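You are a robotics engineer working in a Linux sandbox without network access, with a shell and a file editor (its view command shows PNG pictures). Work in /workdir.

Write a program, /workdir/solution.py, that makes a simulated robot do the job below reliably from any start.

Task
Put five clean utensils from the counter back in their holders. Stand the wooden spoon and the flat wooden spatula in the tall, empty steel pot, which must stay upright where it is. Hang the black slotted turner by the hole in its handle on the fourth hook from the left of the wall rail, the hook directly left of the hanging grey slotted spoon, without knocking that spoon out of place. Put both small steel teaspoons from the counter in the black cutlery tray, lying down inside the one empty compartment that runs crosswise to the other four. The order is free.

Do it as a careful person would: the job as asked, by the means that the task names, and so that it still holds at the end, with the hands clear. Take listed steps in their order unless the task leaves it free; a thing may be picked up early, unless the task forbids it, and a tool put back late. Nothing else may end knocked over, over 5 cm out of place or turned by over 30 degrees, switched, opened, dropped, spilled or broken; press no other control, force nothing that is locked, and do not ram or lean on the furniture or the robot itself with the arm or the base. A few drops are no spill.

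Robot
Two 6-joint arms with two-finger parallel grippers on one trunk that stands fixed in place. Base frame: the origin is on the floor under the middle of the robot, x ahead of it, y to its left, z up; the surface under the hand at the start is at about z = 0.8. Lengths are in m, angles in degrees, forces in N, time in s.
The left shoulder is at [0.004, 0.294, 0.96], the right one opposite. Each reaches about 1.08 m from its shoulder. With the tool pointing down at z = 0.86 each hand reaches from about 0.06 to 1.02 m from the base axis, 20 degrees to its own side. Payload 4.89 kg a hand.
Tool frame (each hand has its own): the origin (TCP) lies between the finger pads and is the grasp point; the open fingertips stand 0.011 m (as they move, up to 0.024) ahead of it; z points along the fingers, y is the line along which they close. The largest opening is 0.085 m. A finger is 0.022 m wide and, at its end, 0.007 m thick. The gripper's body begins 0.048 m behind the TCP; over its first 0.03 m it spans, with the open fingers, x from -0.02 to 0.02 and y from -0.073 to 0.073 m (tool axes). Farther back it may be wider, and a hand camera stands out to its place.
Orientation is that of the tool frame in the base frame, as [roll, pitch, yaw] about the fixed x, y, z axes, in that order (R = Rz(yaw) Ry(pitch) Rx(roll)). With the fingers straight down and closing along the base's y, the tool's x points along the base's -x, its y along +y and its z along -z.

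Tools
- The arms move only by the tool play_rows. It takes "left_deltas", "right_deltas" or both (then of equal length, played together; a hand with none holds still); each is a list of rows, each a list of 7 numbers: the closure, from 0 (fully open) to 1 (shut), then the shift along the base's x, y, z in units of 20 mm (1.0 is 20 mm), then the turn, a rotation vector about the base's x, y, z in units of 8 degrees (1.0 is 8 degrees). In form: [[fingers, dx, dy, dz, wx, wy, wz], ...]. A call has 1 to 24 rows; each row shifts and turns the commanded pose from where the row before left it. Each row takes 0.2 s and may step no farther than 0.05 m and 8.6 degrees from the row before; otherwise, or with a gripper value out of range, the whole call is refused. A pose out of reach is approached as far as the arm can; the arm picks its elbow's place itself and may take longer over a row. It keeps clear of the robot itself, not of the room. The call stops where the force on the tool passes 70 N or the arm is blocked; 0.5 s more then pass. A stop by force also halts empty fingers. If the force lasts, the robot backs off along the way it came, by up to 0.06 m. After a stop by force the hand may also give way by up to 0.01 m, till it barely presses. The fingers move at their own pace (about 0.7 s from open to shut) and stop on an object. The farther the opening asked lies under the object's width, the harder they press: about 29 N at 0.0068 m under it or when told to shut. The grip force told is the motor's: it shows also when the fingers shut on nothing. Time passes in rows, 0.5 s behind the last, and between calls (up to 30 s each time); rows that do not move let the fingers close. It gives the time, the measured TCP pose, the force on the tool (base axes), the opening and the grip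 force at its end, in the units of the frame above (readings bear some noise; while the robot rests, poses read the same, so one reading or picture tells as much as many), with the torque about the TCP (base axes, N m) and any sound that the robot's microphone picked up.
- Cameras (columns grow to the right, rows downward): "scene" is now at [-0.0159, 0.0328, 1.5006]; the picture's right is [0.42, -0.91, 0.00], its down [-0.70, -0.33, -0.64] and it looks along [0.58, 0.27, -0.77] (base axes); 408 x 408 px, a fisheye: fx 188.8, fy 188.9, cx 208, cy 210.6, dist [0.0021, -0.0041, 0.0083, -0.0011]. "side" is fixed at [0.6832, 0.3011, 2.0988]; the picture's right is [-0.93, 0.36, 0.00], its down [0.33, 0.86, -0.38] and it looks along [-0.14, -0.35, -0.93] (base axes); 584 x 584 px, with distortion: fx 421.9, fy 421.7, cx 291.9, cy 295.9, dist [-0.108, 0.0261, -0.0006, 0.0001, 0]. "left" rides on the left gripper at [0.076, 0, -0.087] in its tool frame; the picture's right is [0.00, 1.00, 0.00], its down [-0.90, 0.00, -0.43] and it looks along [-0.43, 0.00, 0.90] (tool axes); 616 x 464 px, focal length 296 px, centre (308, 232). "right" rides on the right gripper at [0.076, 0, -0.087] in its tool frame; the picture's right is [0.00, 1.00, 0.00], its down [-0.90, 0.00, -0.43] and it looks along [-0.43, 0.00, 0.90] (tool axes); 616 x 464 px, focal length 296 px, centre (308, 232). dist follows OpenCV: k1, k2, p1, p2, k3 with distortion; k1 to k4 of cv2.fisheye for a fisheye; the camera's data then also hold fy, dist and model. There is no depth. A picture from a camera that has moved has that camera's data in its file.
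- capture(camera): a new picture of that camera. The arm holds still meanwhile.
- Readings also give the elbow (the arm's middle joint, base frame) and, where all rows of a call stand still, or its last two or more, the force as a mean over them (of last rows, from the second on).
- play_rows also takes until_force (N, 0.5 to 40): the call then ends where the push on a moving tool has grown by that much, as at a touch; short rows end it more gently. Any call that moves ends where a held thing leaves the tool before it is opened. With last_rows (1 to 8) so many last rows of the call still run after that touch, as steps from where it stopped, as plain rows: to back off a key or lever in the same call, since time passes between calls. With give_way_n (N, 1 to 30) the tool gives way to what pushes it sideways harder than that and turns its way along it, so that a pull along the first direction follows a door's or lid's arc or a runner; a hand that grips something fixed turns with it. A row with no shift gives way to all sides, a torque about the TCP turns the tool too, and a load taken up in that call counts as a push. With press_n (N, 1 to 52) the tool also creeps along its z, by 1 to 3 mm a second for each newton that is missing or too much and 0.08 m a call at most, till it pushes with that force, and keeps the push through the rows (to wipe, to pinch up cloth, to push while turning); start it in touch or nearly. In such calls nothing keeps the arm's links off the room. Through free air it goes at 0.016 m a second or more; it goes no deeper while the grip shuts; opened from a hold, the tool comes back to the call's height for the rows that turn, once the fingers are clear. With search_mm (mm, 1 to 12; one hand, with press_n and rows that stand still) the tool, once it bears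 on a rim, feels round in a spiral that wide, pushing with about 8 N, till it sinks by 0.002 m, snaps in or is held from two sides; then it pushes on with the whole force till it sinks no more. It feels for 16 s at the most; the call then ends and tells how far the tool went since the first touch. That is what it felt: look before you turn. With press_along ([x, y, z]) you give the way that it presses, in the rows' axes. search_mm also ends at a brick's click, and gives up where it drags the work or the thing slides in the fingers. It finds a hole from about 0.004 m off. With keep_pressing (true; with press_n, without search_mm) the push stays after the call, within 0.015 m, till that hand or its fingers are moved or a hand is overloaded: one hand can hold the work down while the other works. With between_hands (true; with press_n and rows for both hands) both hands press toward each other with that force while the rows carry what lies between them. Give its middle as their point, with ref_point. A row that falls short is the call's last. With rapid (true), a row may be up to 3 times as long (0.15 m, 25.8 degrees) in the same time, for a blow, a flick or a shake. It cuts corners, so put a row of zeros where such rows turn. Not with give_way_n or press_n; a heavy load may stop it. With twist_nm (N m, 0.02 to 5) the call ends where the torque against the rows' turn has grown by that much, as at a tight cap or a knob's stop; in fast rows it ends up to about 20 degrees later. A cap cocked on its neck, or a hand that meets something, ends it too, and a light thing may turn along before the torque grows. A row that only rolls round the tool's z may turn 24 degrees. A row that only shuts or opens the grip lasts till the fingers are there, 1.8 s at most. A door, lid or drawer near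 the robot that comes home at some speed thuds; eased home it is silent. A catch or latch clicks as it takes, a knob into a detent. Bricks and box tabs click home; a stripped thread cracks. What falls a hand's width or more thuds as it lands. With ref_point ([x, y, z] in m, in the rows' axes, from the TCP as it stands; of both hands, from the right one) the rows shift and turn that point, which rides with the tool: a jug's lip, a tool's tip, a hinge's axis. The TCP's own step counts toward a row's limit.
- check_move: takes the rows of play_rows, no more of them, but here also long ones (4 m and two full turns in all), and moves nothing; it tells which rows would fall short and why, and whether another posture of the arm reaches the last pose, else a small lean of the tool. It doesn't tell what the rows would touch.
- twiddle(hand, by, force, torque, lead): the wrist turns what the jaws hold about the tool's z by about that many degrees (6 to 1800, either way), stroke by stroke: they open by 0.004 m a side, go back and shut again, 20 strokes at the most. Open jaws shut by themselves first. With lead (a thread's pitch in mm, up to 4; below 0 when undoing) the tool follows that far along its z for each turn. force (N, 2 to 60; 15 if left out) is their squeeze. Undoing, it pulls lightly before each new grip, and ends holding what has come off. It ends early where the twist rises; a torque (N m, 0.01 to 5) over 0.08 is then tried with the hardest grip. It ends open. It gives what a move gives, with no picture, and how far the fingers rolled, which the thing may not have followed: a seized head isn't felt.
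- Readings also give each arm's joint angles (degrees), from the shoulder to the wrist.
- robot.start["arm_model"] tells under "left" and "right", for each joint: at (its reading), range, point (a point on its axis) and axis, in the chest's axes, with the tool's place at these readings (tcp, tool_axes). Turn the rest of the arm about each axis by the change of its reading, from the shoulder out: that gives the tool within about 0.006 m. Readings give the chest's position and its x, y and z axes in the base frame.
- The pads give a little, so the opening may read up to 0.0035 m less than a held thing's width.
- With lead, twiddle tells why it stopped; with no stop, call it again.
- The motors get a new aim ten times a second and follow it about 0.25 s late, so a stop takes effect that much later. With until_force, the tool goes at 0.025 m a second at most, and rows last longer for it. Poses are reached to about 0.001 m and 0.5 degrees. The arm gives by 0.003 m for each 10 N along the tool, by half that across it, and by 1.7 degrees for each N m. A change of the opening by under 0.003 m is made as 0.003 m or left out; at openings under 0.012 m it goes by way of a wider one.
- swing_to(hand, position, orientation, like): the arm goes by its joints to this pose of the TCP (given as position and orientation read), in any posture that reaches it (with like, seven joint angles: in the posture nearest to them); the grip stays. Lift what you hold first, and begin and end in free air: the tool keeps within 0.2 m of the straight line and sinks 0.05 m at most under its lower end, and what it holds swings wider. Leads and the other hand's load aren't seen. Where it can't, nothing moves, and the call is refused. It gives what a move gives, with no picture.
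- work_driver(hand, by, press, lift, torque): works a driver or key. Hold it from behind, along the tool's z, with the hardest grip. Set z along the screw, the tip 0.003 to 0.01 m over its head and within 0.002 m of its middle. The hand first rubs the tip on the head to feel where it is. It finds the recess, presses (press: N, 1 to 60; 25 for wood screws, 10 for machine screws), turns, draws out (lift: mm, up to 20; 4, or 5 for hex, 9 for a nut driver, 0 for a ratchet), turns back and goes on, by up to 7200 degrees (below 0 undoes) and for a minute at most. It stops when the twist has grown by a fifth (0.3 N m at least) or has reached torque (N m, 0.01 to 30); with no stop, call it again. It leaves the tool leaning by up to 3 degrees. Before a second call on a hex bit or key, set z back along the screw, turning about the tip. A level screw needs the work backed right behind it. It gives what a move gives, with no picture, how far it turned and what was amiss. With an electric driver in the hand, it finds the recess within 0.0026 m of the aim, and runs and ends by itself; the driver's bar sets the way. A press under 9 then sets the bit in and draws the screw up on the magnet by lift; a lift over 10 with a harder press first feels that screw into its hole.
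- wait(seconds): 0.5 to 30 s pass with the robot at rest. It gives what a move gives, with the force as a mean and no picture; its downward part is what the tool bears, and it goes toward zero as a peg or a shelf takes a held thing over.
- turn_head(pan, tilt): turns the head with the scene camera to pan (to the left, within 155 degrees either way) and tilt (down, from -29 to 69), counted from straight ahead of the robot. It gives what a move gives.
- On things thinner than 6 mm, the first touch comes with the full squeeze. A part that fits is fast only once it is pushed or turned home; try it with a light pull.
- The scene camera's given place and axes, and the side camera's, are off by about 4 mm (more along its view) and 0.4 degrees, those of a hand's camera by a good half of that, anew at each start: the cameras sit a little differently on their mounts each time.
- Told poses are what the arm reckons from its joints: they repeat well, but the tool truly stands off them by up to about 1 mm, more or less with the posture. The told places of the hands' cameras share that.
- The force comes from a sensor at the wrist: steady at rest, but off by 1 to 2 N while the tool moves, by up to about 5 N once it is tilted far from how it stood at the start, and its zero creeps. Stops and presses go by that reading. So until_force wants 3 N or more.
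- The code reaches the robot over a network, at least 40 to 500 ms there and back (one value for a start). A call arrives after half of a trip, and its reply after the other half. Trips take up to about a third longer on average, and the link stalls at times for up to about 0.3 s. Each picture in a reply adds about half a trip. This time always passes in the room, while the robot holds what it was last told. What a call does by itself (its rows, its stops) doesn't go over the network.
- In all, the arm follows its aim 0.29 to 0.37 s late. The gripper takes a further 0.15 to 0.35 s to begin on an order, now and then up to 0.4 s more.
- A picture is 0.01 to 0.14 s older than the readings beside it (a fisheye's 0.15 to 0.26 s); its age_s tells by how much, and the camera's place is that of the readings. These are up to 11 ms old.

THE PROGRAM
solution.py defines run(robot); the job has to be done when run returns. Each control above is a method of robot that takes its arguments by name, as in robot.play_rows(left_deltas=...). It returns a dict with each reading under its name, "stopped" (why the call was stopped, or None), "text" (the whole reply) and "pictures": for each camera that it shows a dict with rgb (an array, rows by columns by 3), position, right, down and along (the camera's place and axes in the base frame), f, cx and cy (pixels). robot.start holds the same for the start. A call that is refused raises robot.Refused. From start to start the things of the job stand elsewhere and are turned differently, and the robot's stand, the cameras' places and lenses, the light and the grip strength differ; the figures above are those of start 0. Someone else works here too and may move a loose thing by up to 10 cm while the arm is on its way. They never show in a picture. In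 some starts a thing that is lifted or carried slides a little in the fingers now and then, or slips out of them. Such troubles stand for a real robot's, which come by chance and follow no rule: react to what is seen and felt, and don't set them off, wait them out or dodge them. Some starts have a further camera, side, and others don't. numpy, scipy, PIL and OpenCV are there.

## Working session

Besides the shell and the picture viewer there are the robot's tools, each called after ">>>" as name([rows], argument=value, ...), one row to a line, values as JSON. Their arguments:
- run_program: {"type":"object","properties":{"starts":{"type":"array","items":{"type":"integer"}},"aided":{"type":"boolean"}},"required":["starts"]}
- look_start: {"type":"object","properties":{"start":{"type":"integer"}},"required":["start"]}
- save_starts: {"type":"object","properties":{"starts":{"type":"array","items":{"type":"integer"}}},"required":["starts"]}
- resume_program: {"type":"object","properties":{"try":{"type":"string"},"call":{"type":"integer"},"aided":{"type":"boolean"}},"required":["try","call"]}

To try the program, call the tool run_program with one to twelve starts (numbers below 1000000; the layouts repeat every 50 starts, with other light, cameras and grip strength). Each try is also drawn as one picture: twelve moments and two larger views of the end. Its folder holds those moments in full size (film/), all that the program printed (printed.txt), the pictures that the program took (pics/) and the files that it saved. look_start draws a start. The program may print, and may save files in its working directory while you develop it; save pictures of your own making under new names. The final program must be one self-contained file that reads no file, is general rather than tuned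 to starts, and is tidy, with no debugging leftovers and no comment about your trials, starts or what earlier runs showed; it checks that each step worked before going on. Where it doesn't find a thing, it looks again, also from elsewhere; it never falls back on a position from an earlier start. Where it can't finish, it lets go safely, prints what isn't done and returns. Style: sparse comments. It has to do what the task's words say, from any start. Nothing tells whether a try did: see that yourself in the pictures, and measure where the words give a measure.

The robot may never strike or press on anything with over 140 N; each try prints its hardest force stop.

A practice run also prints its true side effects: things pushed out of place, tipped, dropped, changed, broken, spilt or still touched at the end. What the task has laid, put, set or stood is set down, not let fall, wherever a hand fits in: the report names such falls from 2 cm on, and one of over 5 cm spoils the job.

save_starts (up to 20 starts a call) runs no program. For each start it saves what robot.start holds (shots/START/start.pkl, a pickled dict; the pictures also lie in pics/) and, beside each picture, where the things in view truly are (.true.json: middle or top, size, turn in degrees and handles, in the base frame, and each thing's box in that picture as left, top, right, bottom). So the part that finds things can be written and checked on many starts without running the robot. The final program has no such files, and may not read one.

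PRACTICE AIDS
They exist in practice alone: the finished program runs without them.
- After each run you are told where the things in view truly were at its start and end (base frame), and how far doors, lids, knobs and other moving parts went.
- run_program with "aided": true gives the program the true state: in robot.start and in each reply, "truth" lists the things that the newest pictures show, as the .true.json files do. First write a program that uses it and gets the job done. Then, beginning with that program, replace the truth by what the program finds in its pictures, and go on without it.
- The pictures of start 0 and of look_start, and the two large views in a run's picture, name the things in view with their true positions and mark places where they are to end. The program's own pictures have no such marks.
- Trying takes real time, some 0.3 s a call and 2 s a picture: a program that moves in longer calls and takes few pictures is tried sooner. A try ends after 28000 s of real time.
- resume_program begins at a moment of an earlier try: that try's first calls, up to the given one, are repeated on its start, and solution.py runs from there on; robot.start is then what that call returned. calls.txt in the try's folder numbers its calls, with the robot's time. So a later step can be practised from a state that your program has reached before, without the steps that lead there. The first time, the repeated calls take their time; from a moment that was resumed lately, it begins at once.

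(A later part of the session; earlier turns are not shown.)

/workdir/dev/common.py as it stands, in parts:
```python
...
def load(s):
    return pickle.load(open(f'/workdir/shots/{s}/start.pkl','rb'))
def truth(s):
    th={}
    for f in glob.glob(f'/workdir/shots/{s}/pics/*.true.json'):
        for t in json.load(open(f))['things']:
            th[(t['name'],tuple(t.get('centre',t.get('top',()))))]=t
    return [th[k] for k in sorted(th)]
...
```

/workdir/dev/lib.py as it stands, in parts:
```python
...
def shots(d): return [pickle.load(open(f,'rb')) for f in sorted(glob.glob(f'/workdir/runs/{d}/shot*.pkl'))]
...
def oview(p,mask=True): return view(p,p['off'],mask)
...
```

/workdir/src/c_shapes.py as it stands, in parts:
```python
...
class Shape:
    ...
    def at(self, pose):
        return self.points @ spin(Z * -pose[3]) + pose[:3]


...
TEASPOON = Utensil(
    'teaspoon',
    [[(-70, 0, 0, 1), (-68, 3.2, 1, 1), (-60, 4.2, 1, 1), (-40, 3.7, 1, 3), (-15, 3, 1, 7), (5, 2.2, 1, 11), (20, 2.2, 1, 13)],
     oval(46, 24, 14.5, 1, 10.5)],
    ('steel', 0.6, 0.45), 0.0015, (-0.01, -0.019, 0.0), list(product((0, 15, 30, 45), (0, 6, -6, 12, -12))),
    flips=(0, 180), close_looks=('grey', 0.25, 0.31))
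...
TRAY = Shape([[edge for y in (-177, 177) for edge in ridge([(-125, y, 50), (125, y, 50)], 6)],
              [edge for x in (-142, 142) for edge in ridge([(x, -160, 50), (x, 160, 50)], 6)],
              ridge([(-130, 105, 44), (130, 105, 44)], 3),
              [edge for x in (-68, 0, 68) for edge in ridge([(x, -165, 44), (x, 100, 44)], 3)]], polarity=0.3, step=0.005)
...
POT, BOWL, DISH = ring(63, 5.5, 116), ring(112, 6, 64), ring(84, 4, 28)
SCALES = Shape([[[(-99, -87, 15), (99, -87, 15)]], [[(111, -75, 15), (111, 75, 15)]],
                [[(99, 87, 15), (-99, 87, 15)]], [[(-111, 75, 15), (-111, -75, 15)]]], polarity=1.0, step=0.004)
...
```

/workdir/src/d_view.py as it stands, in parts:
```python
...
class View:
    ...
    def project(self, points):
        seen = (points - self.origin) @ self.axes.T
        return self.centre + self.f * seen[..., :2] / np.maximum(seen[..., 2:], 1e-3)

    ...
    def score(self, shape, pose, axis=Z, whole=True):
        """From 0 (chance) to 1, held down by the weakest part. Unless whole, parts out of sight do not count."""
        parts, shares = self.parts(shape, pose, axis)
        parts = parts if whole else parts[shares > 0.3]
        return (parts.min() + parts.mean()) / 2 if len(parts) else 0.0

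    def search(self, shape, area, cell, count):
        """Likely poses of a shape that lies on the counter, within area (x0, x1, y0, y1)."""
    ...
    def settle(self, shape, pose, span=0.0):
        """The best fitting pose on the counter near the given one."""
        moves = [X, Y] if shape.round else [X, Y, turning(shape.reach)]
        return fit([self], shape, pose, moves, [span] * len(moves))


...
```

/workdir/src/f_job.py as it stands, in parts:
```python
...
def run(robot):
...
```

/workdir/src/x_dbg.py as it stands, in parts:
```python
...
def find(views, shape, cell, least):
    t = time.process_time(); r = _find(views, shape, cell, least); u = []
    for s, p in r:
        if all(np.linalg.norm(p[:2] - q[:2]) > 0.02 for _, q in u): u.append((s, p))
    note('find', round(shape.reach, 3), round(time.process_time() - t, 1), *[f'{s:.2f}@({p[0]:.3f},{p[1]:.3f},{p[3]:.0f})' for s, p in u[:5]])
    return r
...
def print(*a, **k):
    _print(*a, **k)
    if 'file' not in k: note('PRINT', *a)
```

```bash
cd /workdir; cat dev/lg.sh; ls runs/018_start22; grep -n -E "PRINT|plan|stand|fell" runs/018_start22/log.txt | cut -c1-230 | head -90
```

```text
#!/bin/sh
# brief log
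grep -E "${2:-^PRINT|^plan|covered|confirm|sight_hook<|count_(hung|stood)<|fixture<|sight<(stand|lay)}" /workdir/runs/$1/log.txt | grep -v '^[0-9]' | sed 's/   score //; s/<[a-z_]* / /; s/  */ /g' | cut -c1-${3:-110}
calls.txt
film
film.png
fits.pkl
log.txt
pics
printed.txt
shot000_find_hook.pkl
shot001_find_hook.pkl
shot002_survey.pkl
shot003_survey.pkl
shot004_survey.pkl
shot005_survey.pkl
shot006_survey.pkl
shot007_survey.pkl
shot008_sight_hook.pkl
shot009_sight_hook.pkl
shot010_take.pkl
shot011_take.pkl
shot012_watch_handle.pkl
shot013_watch_handle.pkl
shot014_watch_handle.pkl
shot015_watch_handle.pkl
shot016_watch_handle.pkl
shot017_watch_handle.pkl
shot018_watch_handle.pkl
shot019_watch_handle.pkl
shot020_watch_handle.pkl
shot021_watch_handle.pkl
shot022_watch_handle.pkl
shot023_watch_handle.pkl
shot024_watch_handle.pkl
shot025_watch_handle.pkl
shot026_count_hung.pkl
shot027_take.pkl
shot028_take.pkl
shot029_lay.pkl
shot030_count_laid.pkl
shot031_count_laid.pkl
shot032_survey.pkl
shot033_survey.pkl
shot034_survey.pkl
shot035_survey.pkl
shot036_survey.pkl
shot037_survey.pkl
shot038_take.pkl
shot039_take.pkl
shot040_lay.pkl
shot041_count_laid.pkl
shot042_take.pkl
shot043_take.pkl
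shot044_stand.pkl
shot045_count_stood.pkl
shot046_take.pkl
shot047_take.pkl
shot048_count_stood.pkl
shot049_survey.pkl
shot050_survey.pkl
shot051_survey.pkl
shot052_survey.pkl
shot053_survey.pkl
shot054_survey.pkl
shot055_survey.pkl
shot056_survey.pkl
shot057_take.pkl
shot058_take.pkl
shot059_count_stood.pkl
shot060_survey.pkl
shot061_survey.pkl
shot062_survey.pkl
shot063_survey.pkl
shot064_survey.pkl
shot065_survey.pkl
shot066_survey.pkl
shot067_survey.pkl
shot068_take.pkl
shot069_take.pkl
shot070_count_stood.pkl
shot071_survey.pkl
shot072_survey.pkl
shot073_survey.pkl
shot074_survey.pkl
shot075_survey.pkl
shot076_survey.pkl
shot077_survey.pkl
shot078_survey.pkl
shot079_take.pkl
shot080_take.pkl
shot081_count_stood.pkl
shot082_survey.pkl
shot083_survey.pkl
shot084_survey.pkl
shot085_survey.pkl
shot086_survey.pkl
shot087_survey.pkl
shot088_survey.pkl
shot089_survey.pkl
shot090_take.pkl
shot091_take.pkl
shot092_count_stood.pkl
shot093_survey.pkl
shot094_survey.pkl
shot095_survey.pkl
shot096_survey.pkl
shot097_survey.pkl
shot098_survey.pkl
shot099_survey.pkl
shot100_survey.pkl
shot101_take.pkl
shot102_take.pkl
shot103_count_stood.pkl
shot104_survey.pkl
shot105_survey.pkl
shot106_survey.pkl
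shot107_survey.pkl
shot108_survey.pkl
shot109_survey.pkl
shot110_survey.pkl
shot111_survey.pkl
shot112_take.pkl
shot113_take.pkl
shot114_count_stood.pkl
solution.py
43:plan turner [  0.5901   0.0386   0.8    180.2133] right (0, -0.024, (-25, 0)) 7.8
47:plan turner [  0.5869   0.0407   0.8    179.6408] right (0, -0.024, (-25, 0)) 7.8
122:PRINT Done: the turner on its hook
124:plan teaspoon [  0.6583  -0.1511   0.8    264.8793] right (0, -0.01, (0, 0)) 7.6
128:plan teaspoon [  0.6568  -0.1533   0.8    265.0338] right (0, -0.01, (0, 0)) 7.6
153:PRINT Setback: no teaspoon is in sight
180:plan teaspoon [  0.6596   0.1575   0.8    349.1286] left (180, -0.01, (0, 0)) 7.1
184:plan teaspoon [  0.6592   0.1564   0.8    350.7684] left (180, -0.01, (0, 0)) 7.1
208:PRINT Done: both teaspoons in the tray
210:plan wooden spatula [ 0.2765  0.2677  0.8    89.9524] left (0, -0.055, (0, 0)) 7.6
214:plan wooden spatula [ 0.2749  0.2691  0.8    89.6804] left (0, -0.055, (0, 0)) 7.6
225:346 l move<stand [0.7062 0.3131 1.1811] err [-0.6  1.3  1.2] F [ 2.1 -1.5  0.1] w 0.0125 j7 -4.4  
226:351 r move<stand [0.6391 0.1622 1.1541] err [-0.8  1.3  0.5] F [-0.1 -0.1  0.8] w 0.0853 j7 -66.3  
227:shot 44 stand right
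228:   score fixture<stand 0.73 [0.6213 0.3133 0.8    0.    ]
229:   score sight<stand 0.77 [0.723  0.312  1.1684 0.6352]
231:353 l move<stand [0.7076 0.3104 1.1314] err [0.2 1.  0.4] F [ 2.4 -0.7  0.1] w 0.0125 j7 -4.1  
232:359 l feel<stand [0.6846 0.3105 1.0115] err [-0.9  0.1  0.5] F [ 2.9 -1.5  0.2] w 0.0125 j7 -4.3  
233:364 l feel<stand [0.685  0.3105 0.9749] err [-0.5  0.1  5.9] F [ 2.7 -1.3 -0.2] w 0.0125 j7 -4.3 stopped in row 20 (left hand): the force on the tool changed by as much as was asked; the  
234:365 l grip<stand [0.685  0.3104 0.9751] err [ 0.  -0.1  0.2] F [ 2.5 -1.6 -0.1] w 0.0188 j7 -4.5  
235:367 l grip<stand [0.685  0.3104 0.9751] err [ 0.  -0.1  0.1] F [ 2.6 -1.9 -0.1] w 0.04 j7 -4.5  
244:plan wooden spoon [  0.371    0.1684   0.8    270.02  ] left (0, -0.055, (0, 0)) 7.5
248:plan wooden spoon [  0.3703   0.1705   0.8    270.0978] left (0, -0.055, (0, 0)) 7.5
259:415 l move<stand [0.6977 0.3382 1.1829] err [-0.9  0.6 -0.7] F [ 2.  -1.2  0.2] w 0.012 j7 10.6  
260:420 r move<stand [0.6777 0.1394 1.1515] err [-15.6 -35.4  -2.1] F [ 0.1 -0.8  0.9] w 0.0853 j7 -85.5  
261:PRINT Setback: the right arm did not get through: it fell short
298:plan wooden spoon [  0.3707   0.1684   0.8    269.8568] left (0, -0.055, (0, 0)) 7.5
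302:plan wooden spoon [  0.3707   0.1706   0.8    269.9346] left (0, -0.055, (0, 0)) 7.5
313:530 l move<stand [0.6953 0.3412 1.1831] err [-0.1  0.9 -0.5] F [ 3.1 -1.1  0.1] w 0.0125 j7 10.4  
314:535 r move<stand [0.6753 0.1431 1.153 ] err [-14.8 -34.5  -0.6] F [ 0.1 -0.3  0.6] w 0.0853 j7 -85.3  
315:PRINT Setback: the right arm did not get through: it fell short
352:plan wooden spoon [  0.3704   0.1687   0.8    269.8592] left (0, -0.055, (0, 0)) 7.5
356:plan wooden spoon [  0.3704   0.1709   0.8    269.7815] left (0, -0.055, (0, 0)) 7.5
367:640 l move<stand [0.6954 0.3427 1.1832] err [-0.4  0.9 -0.4] F [ 3.1 -1.2  0.5] w 0.012 j7 10.2  
368:645 r move<stand [0.6749 0.1446 1.1525] err [-15.6 -34.5  -1.1] F [-0.3  0.1  1.2] w 0.0853 j7 -85.0  
369:PRINT Setback: the right arm did not get through: it fell short
406:plan wooden spoon [  0.3706   0.1708   0.8    270.0258] left (0, -0.055, (0, 0)) 7.5
410:plan wooden spoon [  0.3704   0.1727   0.8    270.0258] left (0, -0.055, (0, 0)) 7.5
421:751 l move<stand [0.697  0.3383 1.1823] err [ 0.2 -0.2 -1.3] F [ 3.1 -1.4  0.2] w 0.012 j7 10.7  
422:755 r move<stand [0.676  0.1413 1.1511] err [-15.5 -34.4  -2.5] F [-0.2 -0.5  1.2] w 0.0853 j7 -85.5  
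423:PRINT Setback: the right arm did not get through: it fell short
460:plan wooden spoon [  0.3702   0.171    0.8    270.0361] left (0, -0.055, (0, 0)) 7.5
464:plan wooden spoon [  0.37     0.1727   0.8    269.9973] left (0, -0.055, (0, 0)) 7.5
475:861 l move<stand [0.6953 0.3396 1.1832] err [-0.7 -1.2 -0.4] F [ 3.4 -1.5  0.3] w 0.012 j7 10.8  
476:866 r move<stand [0.6746 0.1426 1.1523] err [-16.1 -35.4  -1.3] F [-0.3 -0.5  0.8] w 0.0853 j7 -85.3  
477:PRINT Setback: the right arm did not get through: it fell short
514:plan wooden spoon [  0.3695   0.1717   0.8    269.8332] left (0, -0.055, (0, 0)) 7.5
518:plan wooden spoon [  0.369    0.1736   0.8    269.9498] left (0, -0.055, (0, 0)) 7.5
529:972 l move<stand [0.6982 0.3391 1.1829] err [ 1.1 -0.3 -0.7] F [ 3.5 -0.8  0.5] w 0.012 j7 10.5  
530:976 r move<stand [0.6756 0.1414 1.1522] err [-16.2 -35.2  -1.4] F [-0.5 -0.6  1.3] w 0.0853 j7 -85.2  
531:PRINT Setback: the right arm did not get through: it fell short
568:plan wooden spoon [  0.3693   0.1719   0.8    269.973 ] left (0, -0.055, (0, 0)) 7.5
572:plan wooden spoon [  0.3685   0.1738   0.8    270.0895] left (0, -0.055, (0, 0)) 7.5
583:1081 l move<stand [0.6948 0.3413 1.1834] err [-0.8  0.8 -0.2] F [ 3.3 -1.2  0.2] w 0.012 j7 10.6  
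584:1086 r move<stand [0.6749 0.1433 1.1517] err [-15.4 -34.5  -1.9] F [-0.2 -0.6  0.9] w 0.0853 j7 -85.0  
585:PRINT Setback: the right arm did not get through: it fell short
596:PRINT Not done: the wooden spoon and spatula in the pot
```

```bash
cd /workdir; grep -n -E "PRINT|plan|confirm|find " runs/018_start13/log.txt | cut -c1-230 | head -70
```

```text
26:find 0.218 3.4 1.85@(0.438,-0.280,0)
27:find 0.063 0.1 2.75@(0.497,0.145,0)
28:find 0.112 0.1 1.62@(0.866,0.135,0)
29:find 0.084 0.1 1.13@(0.872,-0.083,0)
30:find 0.133 0.8 2.55@(0.844,-0.284,180)
31:find 0.168 5.1 2.27@(0.583,-0.059,180) 0.54@(0.365,0.073,272) 0.47@(0.605,0.605,275) 0.45@(0.586,-0.230,267) 0.35@(0.492,-0.332,92)
32:find 0.07 6.8 2.51@(0.554,0.028,180) 1.15@(0.529,-0.270,85) 0.94@(0.464,-0.270,83) 0.68@(0.329,-0.094,183) 0.65@(0.596,0.579,260)
33:find 0.151 3.2 2.03@(0.294,0.068,270) 1.62@(0.374,0.070,271)
34:find 0.15 3.1 3.26@(0.374,0.066,271) 1.08@(0.295,0.066,271)
43:plan turner [  0.5832  -0.0588   0.8    179.7657] right (0, -0.024, (-25, 0)) 7.9
46:   score confirm<take 0.64 [  0.5861  -0.0601   0.8    180.1231]
47:plan turner [  0.5861  -0.0601   0.8    180.1231] right (0, -0.024, (-25, 0)) 7.9
52:   score confirm<take 0.6 [  0.5861  -0.0601   0.8    180.0678]
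118:PRINT Done: the turner on its hook
120:plan teaspoon [  0.5543   0.0282   0.8    180.009 ] left (0, -0.01, (0, 0)) 7.9
123:   score confirm<take 0.49 [  0.5525   0.028    0.8    180.636 ]
124:plan teaspoon [  0.5525   0.028    0.8    180.636 ] left (0, -0.01, (0, 0)) 7.6
129:   score confirm<take 0.36 [  0.5525   0.0288   0.8    180.636 ]
149:plan teaspoon [  0.329   -0.0935   0.8    182.7561] right (180, -0.01, (15, 0)) -11.6
152:   score confirm<take 0.23 [  0.3212  -0.1055   0.8    179.7108]
153:PRINT Setback: the teaspoon is not where it was
173:find 0.218 3.2 1.77@(0.438,-0.281,0)
174:find 0.063 0.1 2.87@(0.503,0.144,0)
175:find 0.112 0.1
176:find 0.084 0.1
177:find 0.133 0.7
178:find 0.07 6.4 0.96@(0.437,-0.118,181) 0.86@(0.531,-0.263,83) 0.84@(0.489,-0.118,180) 0.84@(0.465,-0.270,83) 0.65@(0.332,-0.096,182)
179:find 0.151 3.1 2.82@(0.288,0.070,270) 1.80@(0.375,0.071,271)
180:find 0.15 3.1 3.25@(0.375,0.067,270) 1.22@(0.295,0.066,271)
181:plan teaspoon [ 0.599   0.5692  0.8    89.5908] left (0, -0.01, (0, 0)) 7.4
184:   score confirm<take 0.08 [ 0.6085  0.5758  0.8    80.3783]
185:PRINT Setback: the teaspoon is not where it was
209:find 0.218 4.4 2.24@(0.438,-0.279,360)
210:find 0.063 0.2 2.63@(0.497,0.145,0)
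211:find 0.112 0.2 1.71@(0.866,0.134,0)
212:find 0.084 0.1
213:find 0.133 0.9 2.43@(0.843,-0.284,180)
214:find 0.07 8.2 2.49@(0.641,-0.340,93) 1.39@(0.533,-0.266,84) 1.36@(0.484,-0.364,267) 1.04@(0.459,-0.270,87) 0.88@(0.556,-0.356,269)
215:find 0.151 3.7 2.01@(0.293,0.067,270) 1.53@(0.374,0.070,271)
216:find 0.15 3.9 3.25@(0.374,0.065,270)
217:plan teaspoon [ 0.6414 -0.3403  0.8    93.1439] right (0, -0.01, (0, 0)) 7.6
220:   score confirm<take 0.59 [ 0.6441 -0.341   0.8    92.6766]
221:plan teaspoon [ 0.6441 -0.341   0.8    92.6766] right (0, -0.01, (0, 0)) 7.6
226:   score confirm<take 0.49 [ 0.6438 -0.341   0.8    92.7779]
245:PRINT Done: both teaspoons in the tray
247:plan wooden spatula [  0.2933   0.0673   0.8    270.4813] left (0, -0.055, (0, 0)) 7.4
250:   score confirm<take 0.89 [  0.2925   0.0711   0.8    270.3645]
251:plan wooden spatula [  0.2925   0.0711   0.8    270.3645] left (0, -0.055, (0, 0)) 7.4
256:   score confirm<take 0.84 [  0.2928   0.0711   0.8    270.4309]
262:PRINT Setback: the wooden spatula slipped out
287:find 0.218 4.1 1.92@(0.438,-0.281,360)
288:find 0.063 0.1 2.48@(0.498,0.146,0)
289:find 0.112 0.1 2.13@(0.866,0.135,0)
290:find 0.084 0.1
291:find 0.133 0.9 2.89@(0.843,-0.286,359)
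292:find 0.151 3.6 2.01@(0.294,0.071,271) 1.61@(0.375,0.069,271)
293:find 0.15 3.9 3.22@(0.375,0.065,271)
294:plan wooden spatula [  0.2938   0.0709   0.8    271.3379] left (0, -0.055, (0, 0)) 7.4
297:   score confirm<take 0.89 [  0.2928   0.0736   0.8    271.4158]
298:plan wooden spatula [  0.2928   0.0736   0.8    271.4158] left (0, -0.055, (0, 0)) 7.4
303:   score confirm<take 0.82 [  0.2927   0.0736   0.8    271.2606]
328:plan wooden spoon [  0.3745   0.0654   0.8    270.5459] left (0, -0.055, (0, 10)) 3.4
331:   score confirm<take 0.89 [  0.3731   0.0702   0.8    270.429 ]
332:plan wooden spoon [  0.3731   0.0702   0.8    270.429 ] left (0, -0.055, (0, 10)) 3.4
337:   score confirm<take 0.83 [  0.3733   0.0702   0.8    270.429 ]
361:PRINT Done: the wooden spoon and spatula in the pot
```

```bash
cd /workdir; cat dev/fs.py dev/mf.py | head -60; python dev/fs.py 018_start13 2,3,4,5,6,7 3 0.8; grep -n -E "find " runs/018_start22/log.txt | head -20 | cut -c1-200
```

```text
"""fs.py RUN idx[:zoom],... cols [scale]: shots with fitted outlines; zoom crops round the last outline"""
import sys
from common import *
d=glob.glob(f'/workdir/runs/{sys.argv[1]}')[0]; cols=int(sys.argv[3]); sc=float(sys.argv[4]) if len(sys.argv)>4 else 1
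fits=[]
if os.path.exists(d+'/fits.pkl'):
    f=open(d+'/fits.pkl','rb')
    while True:
        try: fits.append(pickle.load(f))
        except EOFError: break
ims=[]
for tok in sys.argv[2].split(','):
    i,*z=tok.split(':'); i=int(i); k=float(z[0]) if z else 1
    p=pickle.load(open(glob.glob(f'{d}/shot{i:03d}*.pkl')[0],'rb')); im=(255*(p['rgb']/255.)**0.75).astype(np.uint8)
    F=[x for x in fits if x[0]==i and (x[2]>0.25 or not p['tag'].startswith('count_laid'))]; o=np.zeros(2,int)
    if z:
        w,h=int(616/k),int(464/k); c=F[-1][1].mean(0) if F else np.array([308,232])
        o=np.clip(c-[w/2,h/2],0,[616-w,464-h]).astype(int); im=cv2.resize(im[o[1]:o[1]+h,o[0]:o[0]+w],(616,464),interpolation=cv2.INTER_CUBIC)
    im=cv2.resize(im,None,fx=sc,fy=sc,interpolation=cv2.INTER_AREA) if sc!=1 else im.copy()
    for _,px,s in F:
        for u in np.rint((px-o+0.5)*k*sc-0.5).astype(int):
            if 0<=u[0]<im.shape[1] and 0<=u[1]<im.shape[0]: im[u[1],u[0]]=(255,0,0)
    cv2.putText(im,f"{i} {p['tag']} "+' '.join(f'{x[2]:.2f}' for x in F[:4]),(3,14),0,0.45,(255,255,0),1); ims.append(im)
save('a',grid(ims,cols))
"""mf.py cols scale RUN:idx[:zoom] ..."""
import sys,subprocess
from common import *
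cols=int(sys.argv[1]); ims=[]
for t in sys.argv[3:]:
    r,i=t.split(':',1); subprocess.run(['python3','/workdir/dev/fs.py',r,i,'1',sys.argv[2]],check=True); ims.append(cv2.imread('/workdir/view/a.png')[...,::-1])
save('a',grid(ims,cols))
26:find 0.218 3.5 2.23@(0.438,-0.179,-0) 1.01@(0.437,-0.250,180)
27:find 0.063 0.1 2.61@(0.621,0.315,0)
28:find 0.112 0.1 1.96@(0.862,0.234,0)
29:find 0.084 0.1 1.26@(0.873,0.013,0)
30:find 0.133 0.8 2.31@(0.844,-0.185,-0)
31:find 0.168 5.3 2.22@(0.590,0.039,180) 0.64@(0.584,-0.135,264) 0.64@(0.462,-0.061,181) 0.49@(0.307,-0.119,270) 0.47@(0.369,0.178,273)
32:find 0.07 6.5 4.10@(0.658,-0.151,265) 2.04@(0.461,-0.167,87) 1.99@(0.533,-0.163,84) 1.80@(0.553,-0.260,265) 1.57@(0.488,-0.267,268)
33:find 0.151 3.4 1.69@(0.371,0.173,270) 1.45@(0.276,0.268,90)
34:find 0.15 3.2 3.23@(0.371,0.169,270)
172:find 0.218 3.4 2.27@(0.438,-0.177,360) 1.07@(0.438,-0.250,180)
173:find 0.063 0.1 2.89@(0.620,0.316,0)
174:find 0.112 0.1 1.85@(0.862,0.234,0)
175:find 0.084 0.1
176:find 0.133 0.7 2.28@(0.844,-0.185,360)
177:find 0.07 6.8 2.06@(0.530,-0.165,85) 1.82@(0.559,-0.262,269) 1.74@(0.462,-0.178,85) 1.51@(0.488,-0.266,267) 1.08@(0.660,0.157,349)
178:find 0.151 2.8 1.82@(0.371,0.173,270) 1.68@(0.276,0.268,90)
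179:find 0.15 2.5 3.24@(0.371,0.168,270)
291:find 0.218 5.2 2.69@(0.439,-0.178,-0)
292:find 0.063 0.1 1.80@(0.618,0.316,0)
293:find 0.112 0.1 1.76@(0.863,0.233,0)
```

View /workdir/view/a.png

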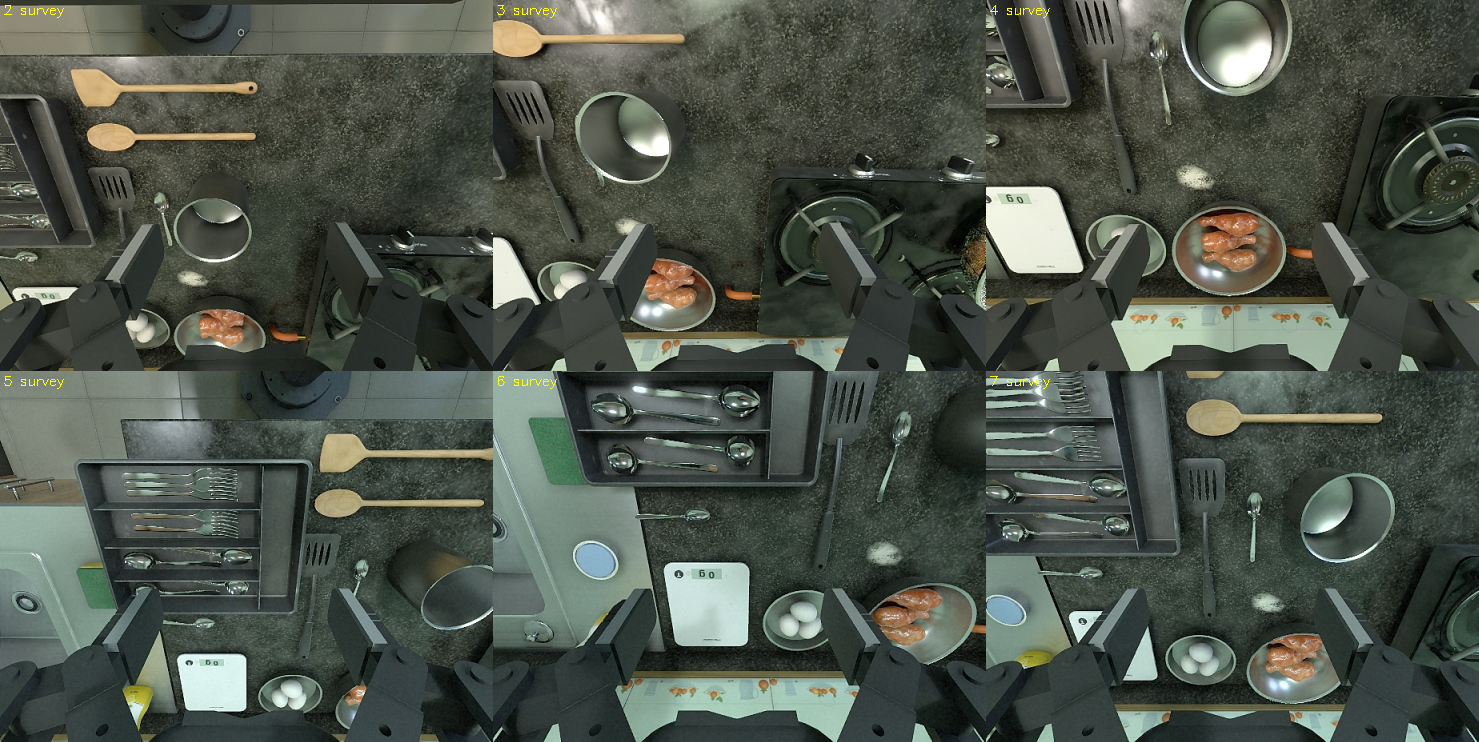

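```bash
cd /workdir; cat dev/lib.py; cat dev/common.py | head -60; ls shots | tr '\n' ' '; nproc
```

```text
import sys, os, glob, pickle, time
sys.path.insert(0,'/workdir/dev')
import common
from common import truth, grid, save, load
for f in sorted(glob.glob('/workdir/src/[a-f]_*.py')): exec(compile(open(f).read(),f,"exec"))
def shots(d): return [pickle.load(open(f,'rb')) for f in sorted(glob.glob(f'/workdir/runs/{d}/shot*.pkl'))]
def view(p,off=np.zeros(3),mask=True): return View(p,Arm(None,p['read'],p['cam']).pose[1]@off,p['read'][p['cam']+'_gripper_width'] if mask else None)
def draw(im,v,shape,pose,col=(255,0,0),axis=Z,k=1,o=(0,0)):
    P=shape.points@spin(axis*pose[3]).T+pose[:3]
    for u in np.rint((v.project(P)-o+0.5)*k-0.5).astype(int):
        if 0<=u[0]<im.shape[1] and 0<=u[1]<im.shape[0]: im[u[1],u[0]]=col
STARTS=[0,1,3,4,5,7,11,15,16,20,33,38]
def goal(T,name): return np.array([t for t in T if t['name']==name and 'top' in t][0]['top'])
def calib(p):
    v=view(p,mask=False); P,R=Arm(None,p['read'],p['cam']).pose
    q=fit([v],finger_shape(R),P,R.T,[0.007]*3); return -R.T@(q[:3]-P)
def oview(p,mask=True): return view(p,p['off'],mask)
def shot(d,i): return pickle.load(open(glob.glob(f'/workdir/runs/{d}/shot{i:03d}*.pkl')[0],'rb'))
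np.set_printoptions(precision=3,suppress=True,linewidth=200)
import re
def confirms(run,name):
    """(shot, pose, whole) of the confirm steps for a utensil"""
    out=[]; cur=None; idx=None; n=0
    for l in open(f'/workdir/runs/{run}/log.txt'):
        if l.startswith('plan '): cur=l[5:l.index(' [')]
        if l.startswith('shot '): idx=int(l.split()[1])
        if 'confirm<take' in l and cur==name:
            p=shot(run,idx); out.append((idx,p,np.array(l[l.index('[')+1:l.index(']')].split(),float),p['read'][p['cam']+'_gripper_width']>.08))
    return out
import pickle, json, glob, numpy as np, os, cv2
def load(s):
    return pickle.load(open(f'/workdir/shots/{s}/start.pkl','rb'))
def truth(s):
    th={}
    for f in glob.glob(f'/workdir/shots/{s}/pics/*.true.json'):
        for t in json.load(open(f))['things']:
            th[(t['name'],tuple(t.get('centre',t.get('top',()))))]=t
    return [th[k] for k in sorted(th)]
def grid(ims,cols,scale=1):
    h=max(i.shape[0] for i in ims); w=max(i.shape[1] for i in ims)
    rows=(len(ims)+cols-1)//cols
    o=np.zeros((rows*h,cols*w,3),np.uint8)
    for k,i in enumerate(ims):
        if i.ndim==2: i=np.dstack([i]*3)
        o[k//cols*h:k//cols*h+i.shape[0],k%cols*w:k%cols*w+i.shape[1]]=i
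    if scale!=1: o=cv2.resize(o,None,fx=scale,fy=scale,interpolation=cv2.INTER_CUBIC if scale>1 else cv2.INTER_AREA)
    return o
def save(n,im): cv2.imwrite('/workdir/view/'+n+'.png',np.ascontiguousarray(im[...,::-1]) if im.ndim==3 else im)
def shots(d):
    return [pickle.load(open(f,'rb')) for f in sorted(glob.glob(f'/workdir/runs/{d}*/shot*.pkl'))]
def project(p,P):
    d=np.asarray(P,float)-p['position']
    z=d@p['along']
    return np.stack([p['cx']+p['f']*(d@p['right'])/z,p['cy']+p['f']*(d@p['down'])/z],-1)
def ray(p,uv):
    uv=np.asarray(uv,float)
    d=p['along']+((uv[...,0:1]-p['cx'])*p['right']+(uv[...,1:2]-p['cy'])*p['down'])/p['f']
    return d/np.linalg.norm(d,axis=-1,keepdims=True)
def rect(p,o,a,b,na,nb,res,interp=cv2.INTER_CUBIC):
    i,j=np.meshgrid(np.arange(na),np.arange(nb))
    P=np.asarray(o,float)+i[...,None]*res*np.asarray(a,float)+j[...,None]*res*np.asarray(b,float)
    uv=(project(p,P)-0.5).astype(np.float32)
    return cv2.remap(p['rgb'],uv[...,0],uv[...,1],interp)
def gridlines(im,step,col=(255,0,0)):
    im=im.copy()
    im[::step,::3]=col; im[::3,::step]=col
    return im
def ray_any(p,uv):
    K=np.array([[p['f'],0,p['cx']],[0,p.get('fy',p['f']),p['cy']],[0,0,1.]])
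    pt=np.array(uv,float).reshape(-1,1,2)
    if p.get('model')=='fisheye': n=cv2.fisheye.undistortPoints(pt,K,np.array(p['dist'],float))
    elif 'dist' in p: n=cv2.undistortPoints(pt,K,np.array(p['dist'],float))
    else: n=cv2.undistortPoints(pt,K,None)
    n=n.reshape(2); d=p['along']+n[0]*p['right']+n[1]*p['down']; return d/np.linalg.norm(d)
def tri(obs):
    A=np.zeros((3,3)); b=np.zeros(3)
    for p,uv in obs:
        d=ray_any(p,uv); Q=np.eye(3)-np.outer(d,d); A+=Q; b+=Q@p['position']
    return np.linalg.solve(A,b)
0 1 10 11 12 13 14 15 16 17 18 19 2 20 21 22 23 24 25 26 27 28 29 3 30 31 32 33 34 35 36 37 38 39 4 5 6 7 8 9 2
```

```bash
cd /workdir; python dev/fs.py 018_start22 2,3,4,5,6,7 3 0.8; python - <<'E'
import sys; sys.path.insert(0,'/workdir/dev')
from common import *
for t in truth(22): print(t['name'], t.get('centre'), t.get('top'), t.get('turn'), [k for k in t])
E
```

```text
cutlery tray [0.44, -0.18, 0.825] None None ['name', 'centre', 'size', 'yaw', 'tilt', 'foot_top_z', 'box']
cutlery tray None [0.44, -0.042, 0.804] None ['name', 'top', 'size', 'yaw']
fork [0.419, -0.213, 0.815] None None ['name', 'centre', 'size', 'yaw', 'tilt', 'foot_top_z', 'handles', 'box']
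fourth utensil rail hook None [0.937, -0.007, 1.405] None ['name', 'top', 'size', 'yaw']
oil pot None [0.622, 0.318, 0.804] None ['name', 'top', 'size', 'yaw']
slotted spoon [0.938, -0.1, 1.247] None None ['name', 'centre', 'size', 'yaw', 'tilt', 'foot_top_z', 'handles', 'box']
soup spoon [0.529, -0.183, 0.813] None None ['name', 'centre', 'size', 'yaw', 'tilt', 'foot_top_z', 'handles', 'box']
soup spoon [0.555, -0.243, 0.813] None None ['name', 'centre', 'size', 'yaw', 'tilt', 'foot_top_z', 'handles', 'box']
sponge [0.538, -0.395, 0.816] None None ['name', 'centre', 'corners', 'top_z', 'box']
spoon [0.462, -0.183, 0.813] None None ['name', 'centre', 'size', 'yaw', 'tilt', 'foot_top_z', 'handles', 'box']
spoon [0.486, -0.243, 0.813] None None ['name', 'centre', 'size', 'yaw', 'tilt', 'foot_top_z', 'handles', 'box']
teaspoon [0.656, 0.158, 0.807] None None ['name', 'centre', 'size', 'yaw', 'tilt', 'foot_top_z', 'handles', 'box']
teaspoon [0.659, -0.151, 0.807] None None ['name', 'centre', 'size', 'yaw', 'tilt', 'foot_top_z', 'handles', 'box']
turner [0.59, 0.04, 0.81] None None ['name', 'centre', 'size', 'yaw', 'tilt', 'foot_top_z', 'handles', 'box']
wooden spatula [0.276, 0.27, 0.806] None None ['name', 'centre', 'size', 'yaw', 'tilt', 'foot_top_z', 'handles', 'box']
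wooden spoon [0.37, 0.17, 0.808] None None ['name', 'centre', 'size', 'yaw', 'tilt', 'foot_top_z', 'handles', 'box']
```

View /workdir/view/a.png

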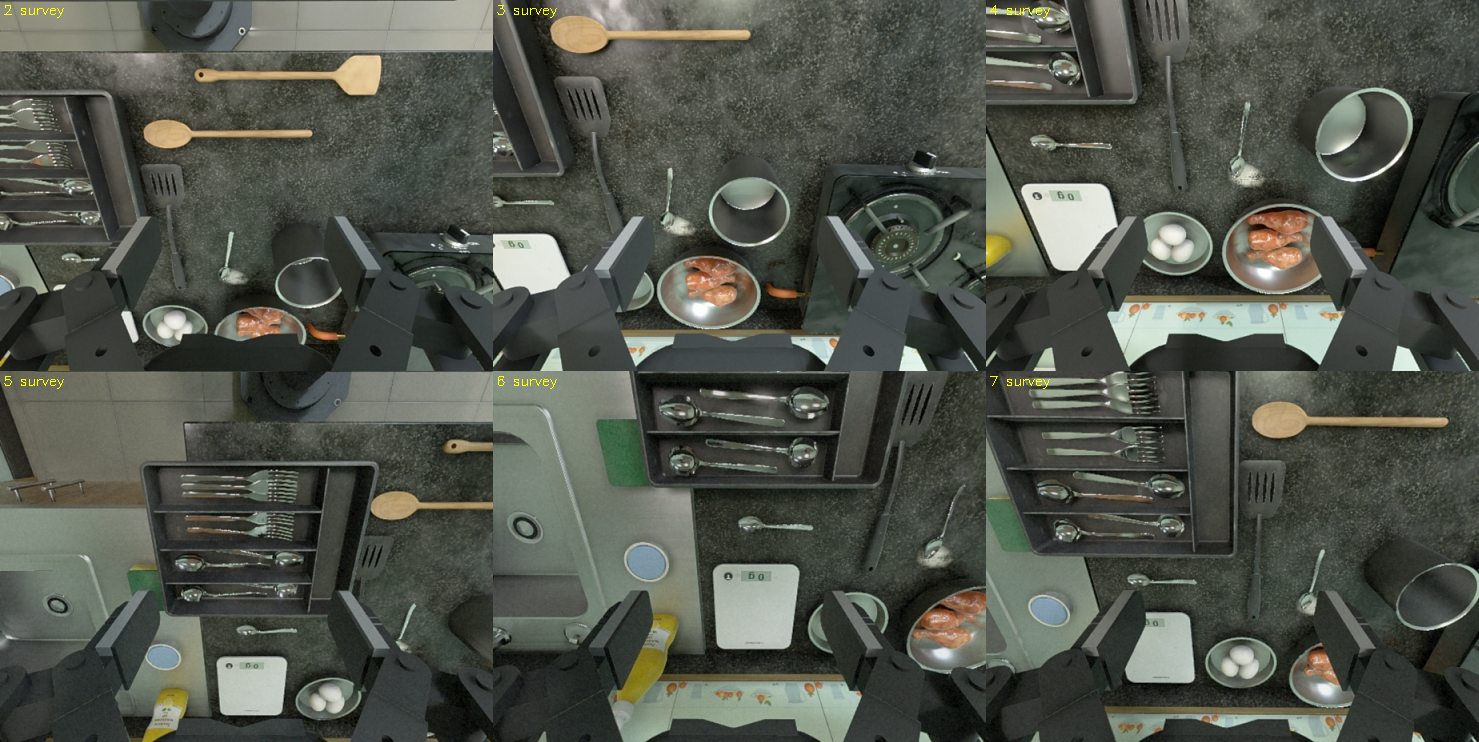

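```bash
cd /workdir; cat > dev/t24.py <<'E'
from lib import *
from multiprocessing import Pool
def hide(v,points):
    cv2.fillConvexPoly(v.clear, cv2.convexHull(np.rint(v.project(points)).astype(np.int32)), 0); v.fields={}
def one(run):
    s=int(run.split('start')[1]); T=truth(s)
    ps=[p for p in shots(run) if p['tag']=='survey'][:6]
    vs=[oview(p) for p in ps]
    fx={}
    for shape in (TRAY, POT, BOWL, DISH, SCALES):
        for _, place in find(vs, shape, 0.004, 0.45)[:1]: fx[shape]=place
    for v in vs:
        for shape,place in fx.items(): hide(v,shape.at(place))
    out=[]
    for v in vs:
        x,y,_=v.origin
        for place in v.search(TEASPOON.lying,(max(x - 0.08, 0.17), min(x + 0.34, 0.9), y - 0.3, y + 0.3),TEASPOON.cell,6):
            out.append((place,v.score(TEASPOON.lying,place),[o.score(TEASPOON.lying,o.settle(TEASPOON.lying,place)) for o in vs]))
    pickle.dump((out,T,[(list(s_.at(p))) for s_,p in fx.items()]),open(f'/tmp/t24_{run}.pkl','wb'))
    return run,len(fx)
if __name__=='__main__':
    runs=[os.path.basename(d) for d in sorted(glob.glob('/workdir/runs/01[4578]_*'))]
    with Pool(2) as P: print(P.map(one,runs,1))
E
cd dev; OMP_NUM_THREADS=1 timeout 560 python t24.py
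```

```text
[('014_start1', 5), ('014_start2', 4), ('014_start3', 4), ('014_start4', 4), ('014_start5', 5), ('014_start6', 4), ('015_start11', 4), ('015_start14', 5), ('015_start20', 4), ('015_start38', 4), ('015_start7', 5), ('015_start8', 4), ('017_start10', 4), ('017_start12', 5), ('017_start14', 5), ('017_start20', 4), ('018_start13', 5), ('018_start15', 5), ('018_start16', 4), ('018_start17', 5), ('018_start18', 5), ('018_start19', 4), ('018_start21', 4), ('018_start22', 5), ('018_start23', 5), ('018_start9', 4)]
```

```bash
cd /workdir/dev; cat > t25.py <<'E'
from lib import *
for f in sorted(glob.glob('/tmp/t24_*.pkl')):
    out,T,fx=pickle.load(open(f,'rb')); ts=[np.array(t['centre'][:2]) for t in T if t['name']=='teaspoon']
    others=[(t['name'],np.array(t['centre'][:2]),t['yaw']) for t in T if t['name'] in('turner','wooden spoon','wooden spatula')]
    rows=sorted([(s+np.maximum(np.array(o)-.3,0).sum(),s,p) for p,s,o in out],key=lambda r:-r[0])
    tr=[];fa=[]
    for t in ts:
        m=[r for r in rows if np.linalg.norm(r[2][:2]-t)<.015]
        tr.append(f'{m[0][0]:.2f}/{max(r[1] for r in m):.2f}' if m else 'MISS')
    for r in rows:
        if all(np.linalg.norm(r[2][:2]-t)>.06 for t in ts) and all(np.linalg.norm(r[2][:2]-q[2][:2])>.03 for q in fa): fa.append(r)
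    print(f[9:-4],tr,'|',*[f'{r[0]:.2f}/{r[1]:.2f}({r[2][0]:.2f},{r[2][1]:.2f})' for r in fa[:3]])
E
python t25.py
```

```text
014_start1 ['3.76/0.87', '3.45/0.84'] | 0.95/0.35(0.61,0.04) 0.56/0.43(0.38,-0.45) 0.53/0.38(0.50,0.05)
014_start2 ['3.49/0.85', '3.90/0.85'] | 0.81/0.40(0.56,-0.00) 0.73/0.51(0.54,0.55) 0.61/0.47(0.19,-0.12)
014_start3 ['3.36/0.87', '2.98/0.77'] | 0.72/0.34(0.61,-0.05) 0.57/0.44(0.59,0.57) 0.53/0.42(0.60,0.44)
014_start4 ['3.11/0.73', '3.80/0.82'] | 1.27/0.54(0.59,0.02) 1.12/0.46(0.56,0.02) 1.00/0.65(0.52,0.02)
014_start5 ['3.20/0.80', '2.31/0.80'] | 1.02/0.50(0.60,-0.06) 0.90/0.60(0.54,0.58) 0.71/0.51(0.54,0.49)
014_start6 ['2.55/0.74', '3.20/0.75'] | 0.83/0.45(0.62,-0.01) 0.80/0.41(0.57,-0.01) 0.57/0.43(0.49,-0.01)
015_start11 ['3.85/0.92', '1.84/0.76'] | 0.96/0.54(0.70,0.16) 0.87/0.40(0.60,-0.01) 0.54/0.39(0.56,-0.01)
015_start14 ['3.75/0.85', '4.17/0.88'] | 1.11/0.55(0.56,0.03) 0.59/0.45(0.19,-0.13) 0.49/0.39(0.49,0.04)
015_start20 ['3.92/0.89', '3.46/0.83'] | 0.92/0.50(0.61,-0.01) 0.83/0.42(0.57,-0.01) 0.60/0.45(0.20,0.15)
015_start38 ['2.40/0.77', '3.66/0.92'] | 0.84/0.47(0.65,-0.06) 0.63/0.34(0.61,-0.06) 0.59/0.44(0.60,0.58)
015_start7 ['4.04/0.86', '2.06/0.60'] | 1.04/0.51(0.56,0.04) 0.50/0.40(0.19,-0.12) 0.50/0.40(0.20,0.12)
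015_start8 ['3.34/0.89', '3.45/0.89'] | 0.89/0.44(0.61,-0.01) 0.57/0.42(0.56,-0.00) 0.50/0.40(0.49,-0.01)
017_start10 ['3.16/0.76', '3.42/0.86'] | 0.77/0.41(0.61,-0.01) 0.58/0.44(0.76,0.43) 0.44/0.35(0.49,0.00)
017_start12 ['3.66/0.82', '2.04/0.56'] | 0.86/0.39(0.61,0.04) 0.81/0.41(0.65,0.05) 0.53/0.41(0.60,0.55)
017_start14 ['3.68/0.83', '4.20/0.89'] | 1.06/0.41(0.56,0.04) 0.54/0.41(0.19,-0.12) 0.46/0.38(0.49,0.04)
017_start20 ['3.98/0.92', '3.52/0.85'] | 0.83/0.41(0.58,-0.01) 0.57/0.42(0.19,-0.13) 0.51/0.40(0.67,0.43)
018_start13 ['2.51/0.78', '1.83/0.56'] | 0.65/0.47(0.60,0.58) 0.54/0.37(0.61,-0.07) 0.51/0.38(0.56,-0.07)
018_start15 ['3.59/0.85', '3.47/0.85'] | 1.10/0.42(0.56,0.04) 0.48/0.32(0.50,0.03) 0.47/0.39(0.20,-0.13)
018_start16 ['3.10/0.83', '2.74/0.79'] | 0.64/0.36(0.62,-0.01) 0.53/0.42(0.60,0.50) 0.51/0.36(0.56,-0.01)
018_start17 ['2.01/0.84', '1.64/0.57'] | 0.97/0.64(0.54,0.59) 0.65/0.38(0.56,-0.07) 0.65/0.40(0.51,-0.07)
018_start18 ['3.86/0.88', '3.70/0.86'] | 1.25/0.49(0.56,-0.06) 1.01/0.65(0.54,0.59) 0.59/0.45(0.54,0.50)
018_start19 ['3.72/0.86', '3.66/0.88'] | 1.74/0.58(0.61,0.11) 0.86/0.43(0.58,-0.01) 0.72/0.51(0.54,0.55)
018_start21 ['2.61/0.80', '3.88/0.87'] | 0.87/0.43(0.58,-0.01) 0.64/0.38(0.55,-0.01) 0.51/0.40(0.54,0.56)
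018_start22 ['1.17/0.45', '4.10/0.86'] | 1.04/0.46(0.61,0.05) 0.45/0.37(0.60,0.55) 0.43/0.34(0.50,0.05)
018_start23 ['3.12/0.76', '4.11/0.89'] | 1.04/0.55(0.56,0.03) 0.54/0.42(0.49,0.04) 0.46/0.36(0.44,0.05)
018_start9 ['3.42/0.80', '3.28/0.80'] | 1.90/0.53(0.67,0.11) 0.61/0.37(0.61,-0.00) 0.47/0.38(0.67,-0.01)
```

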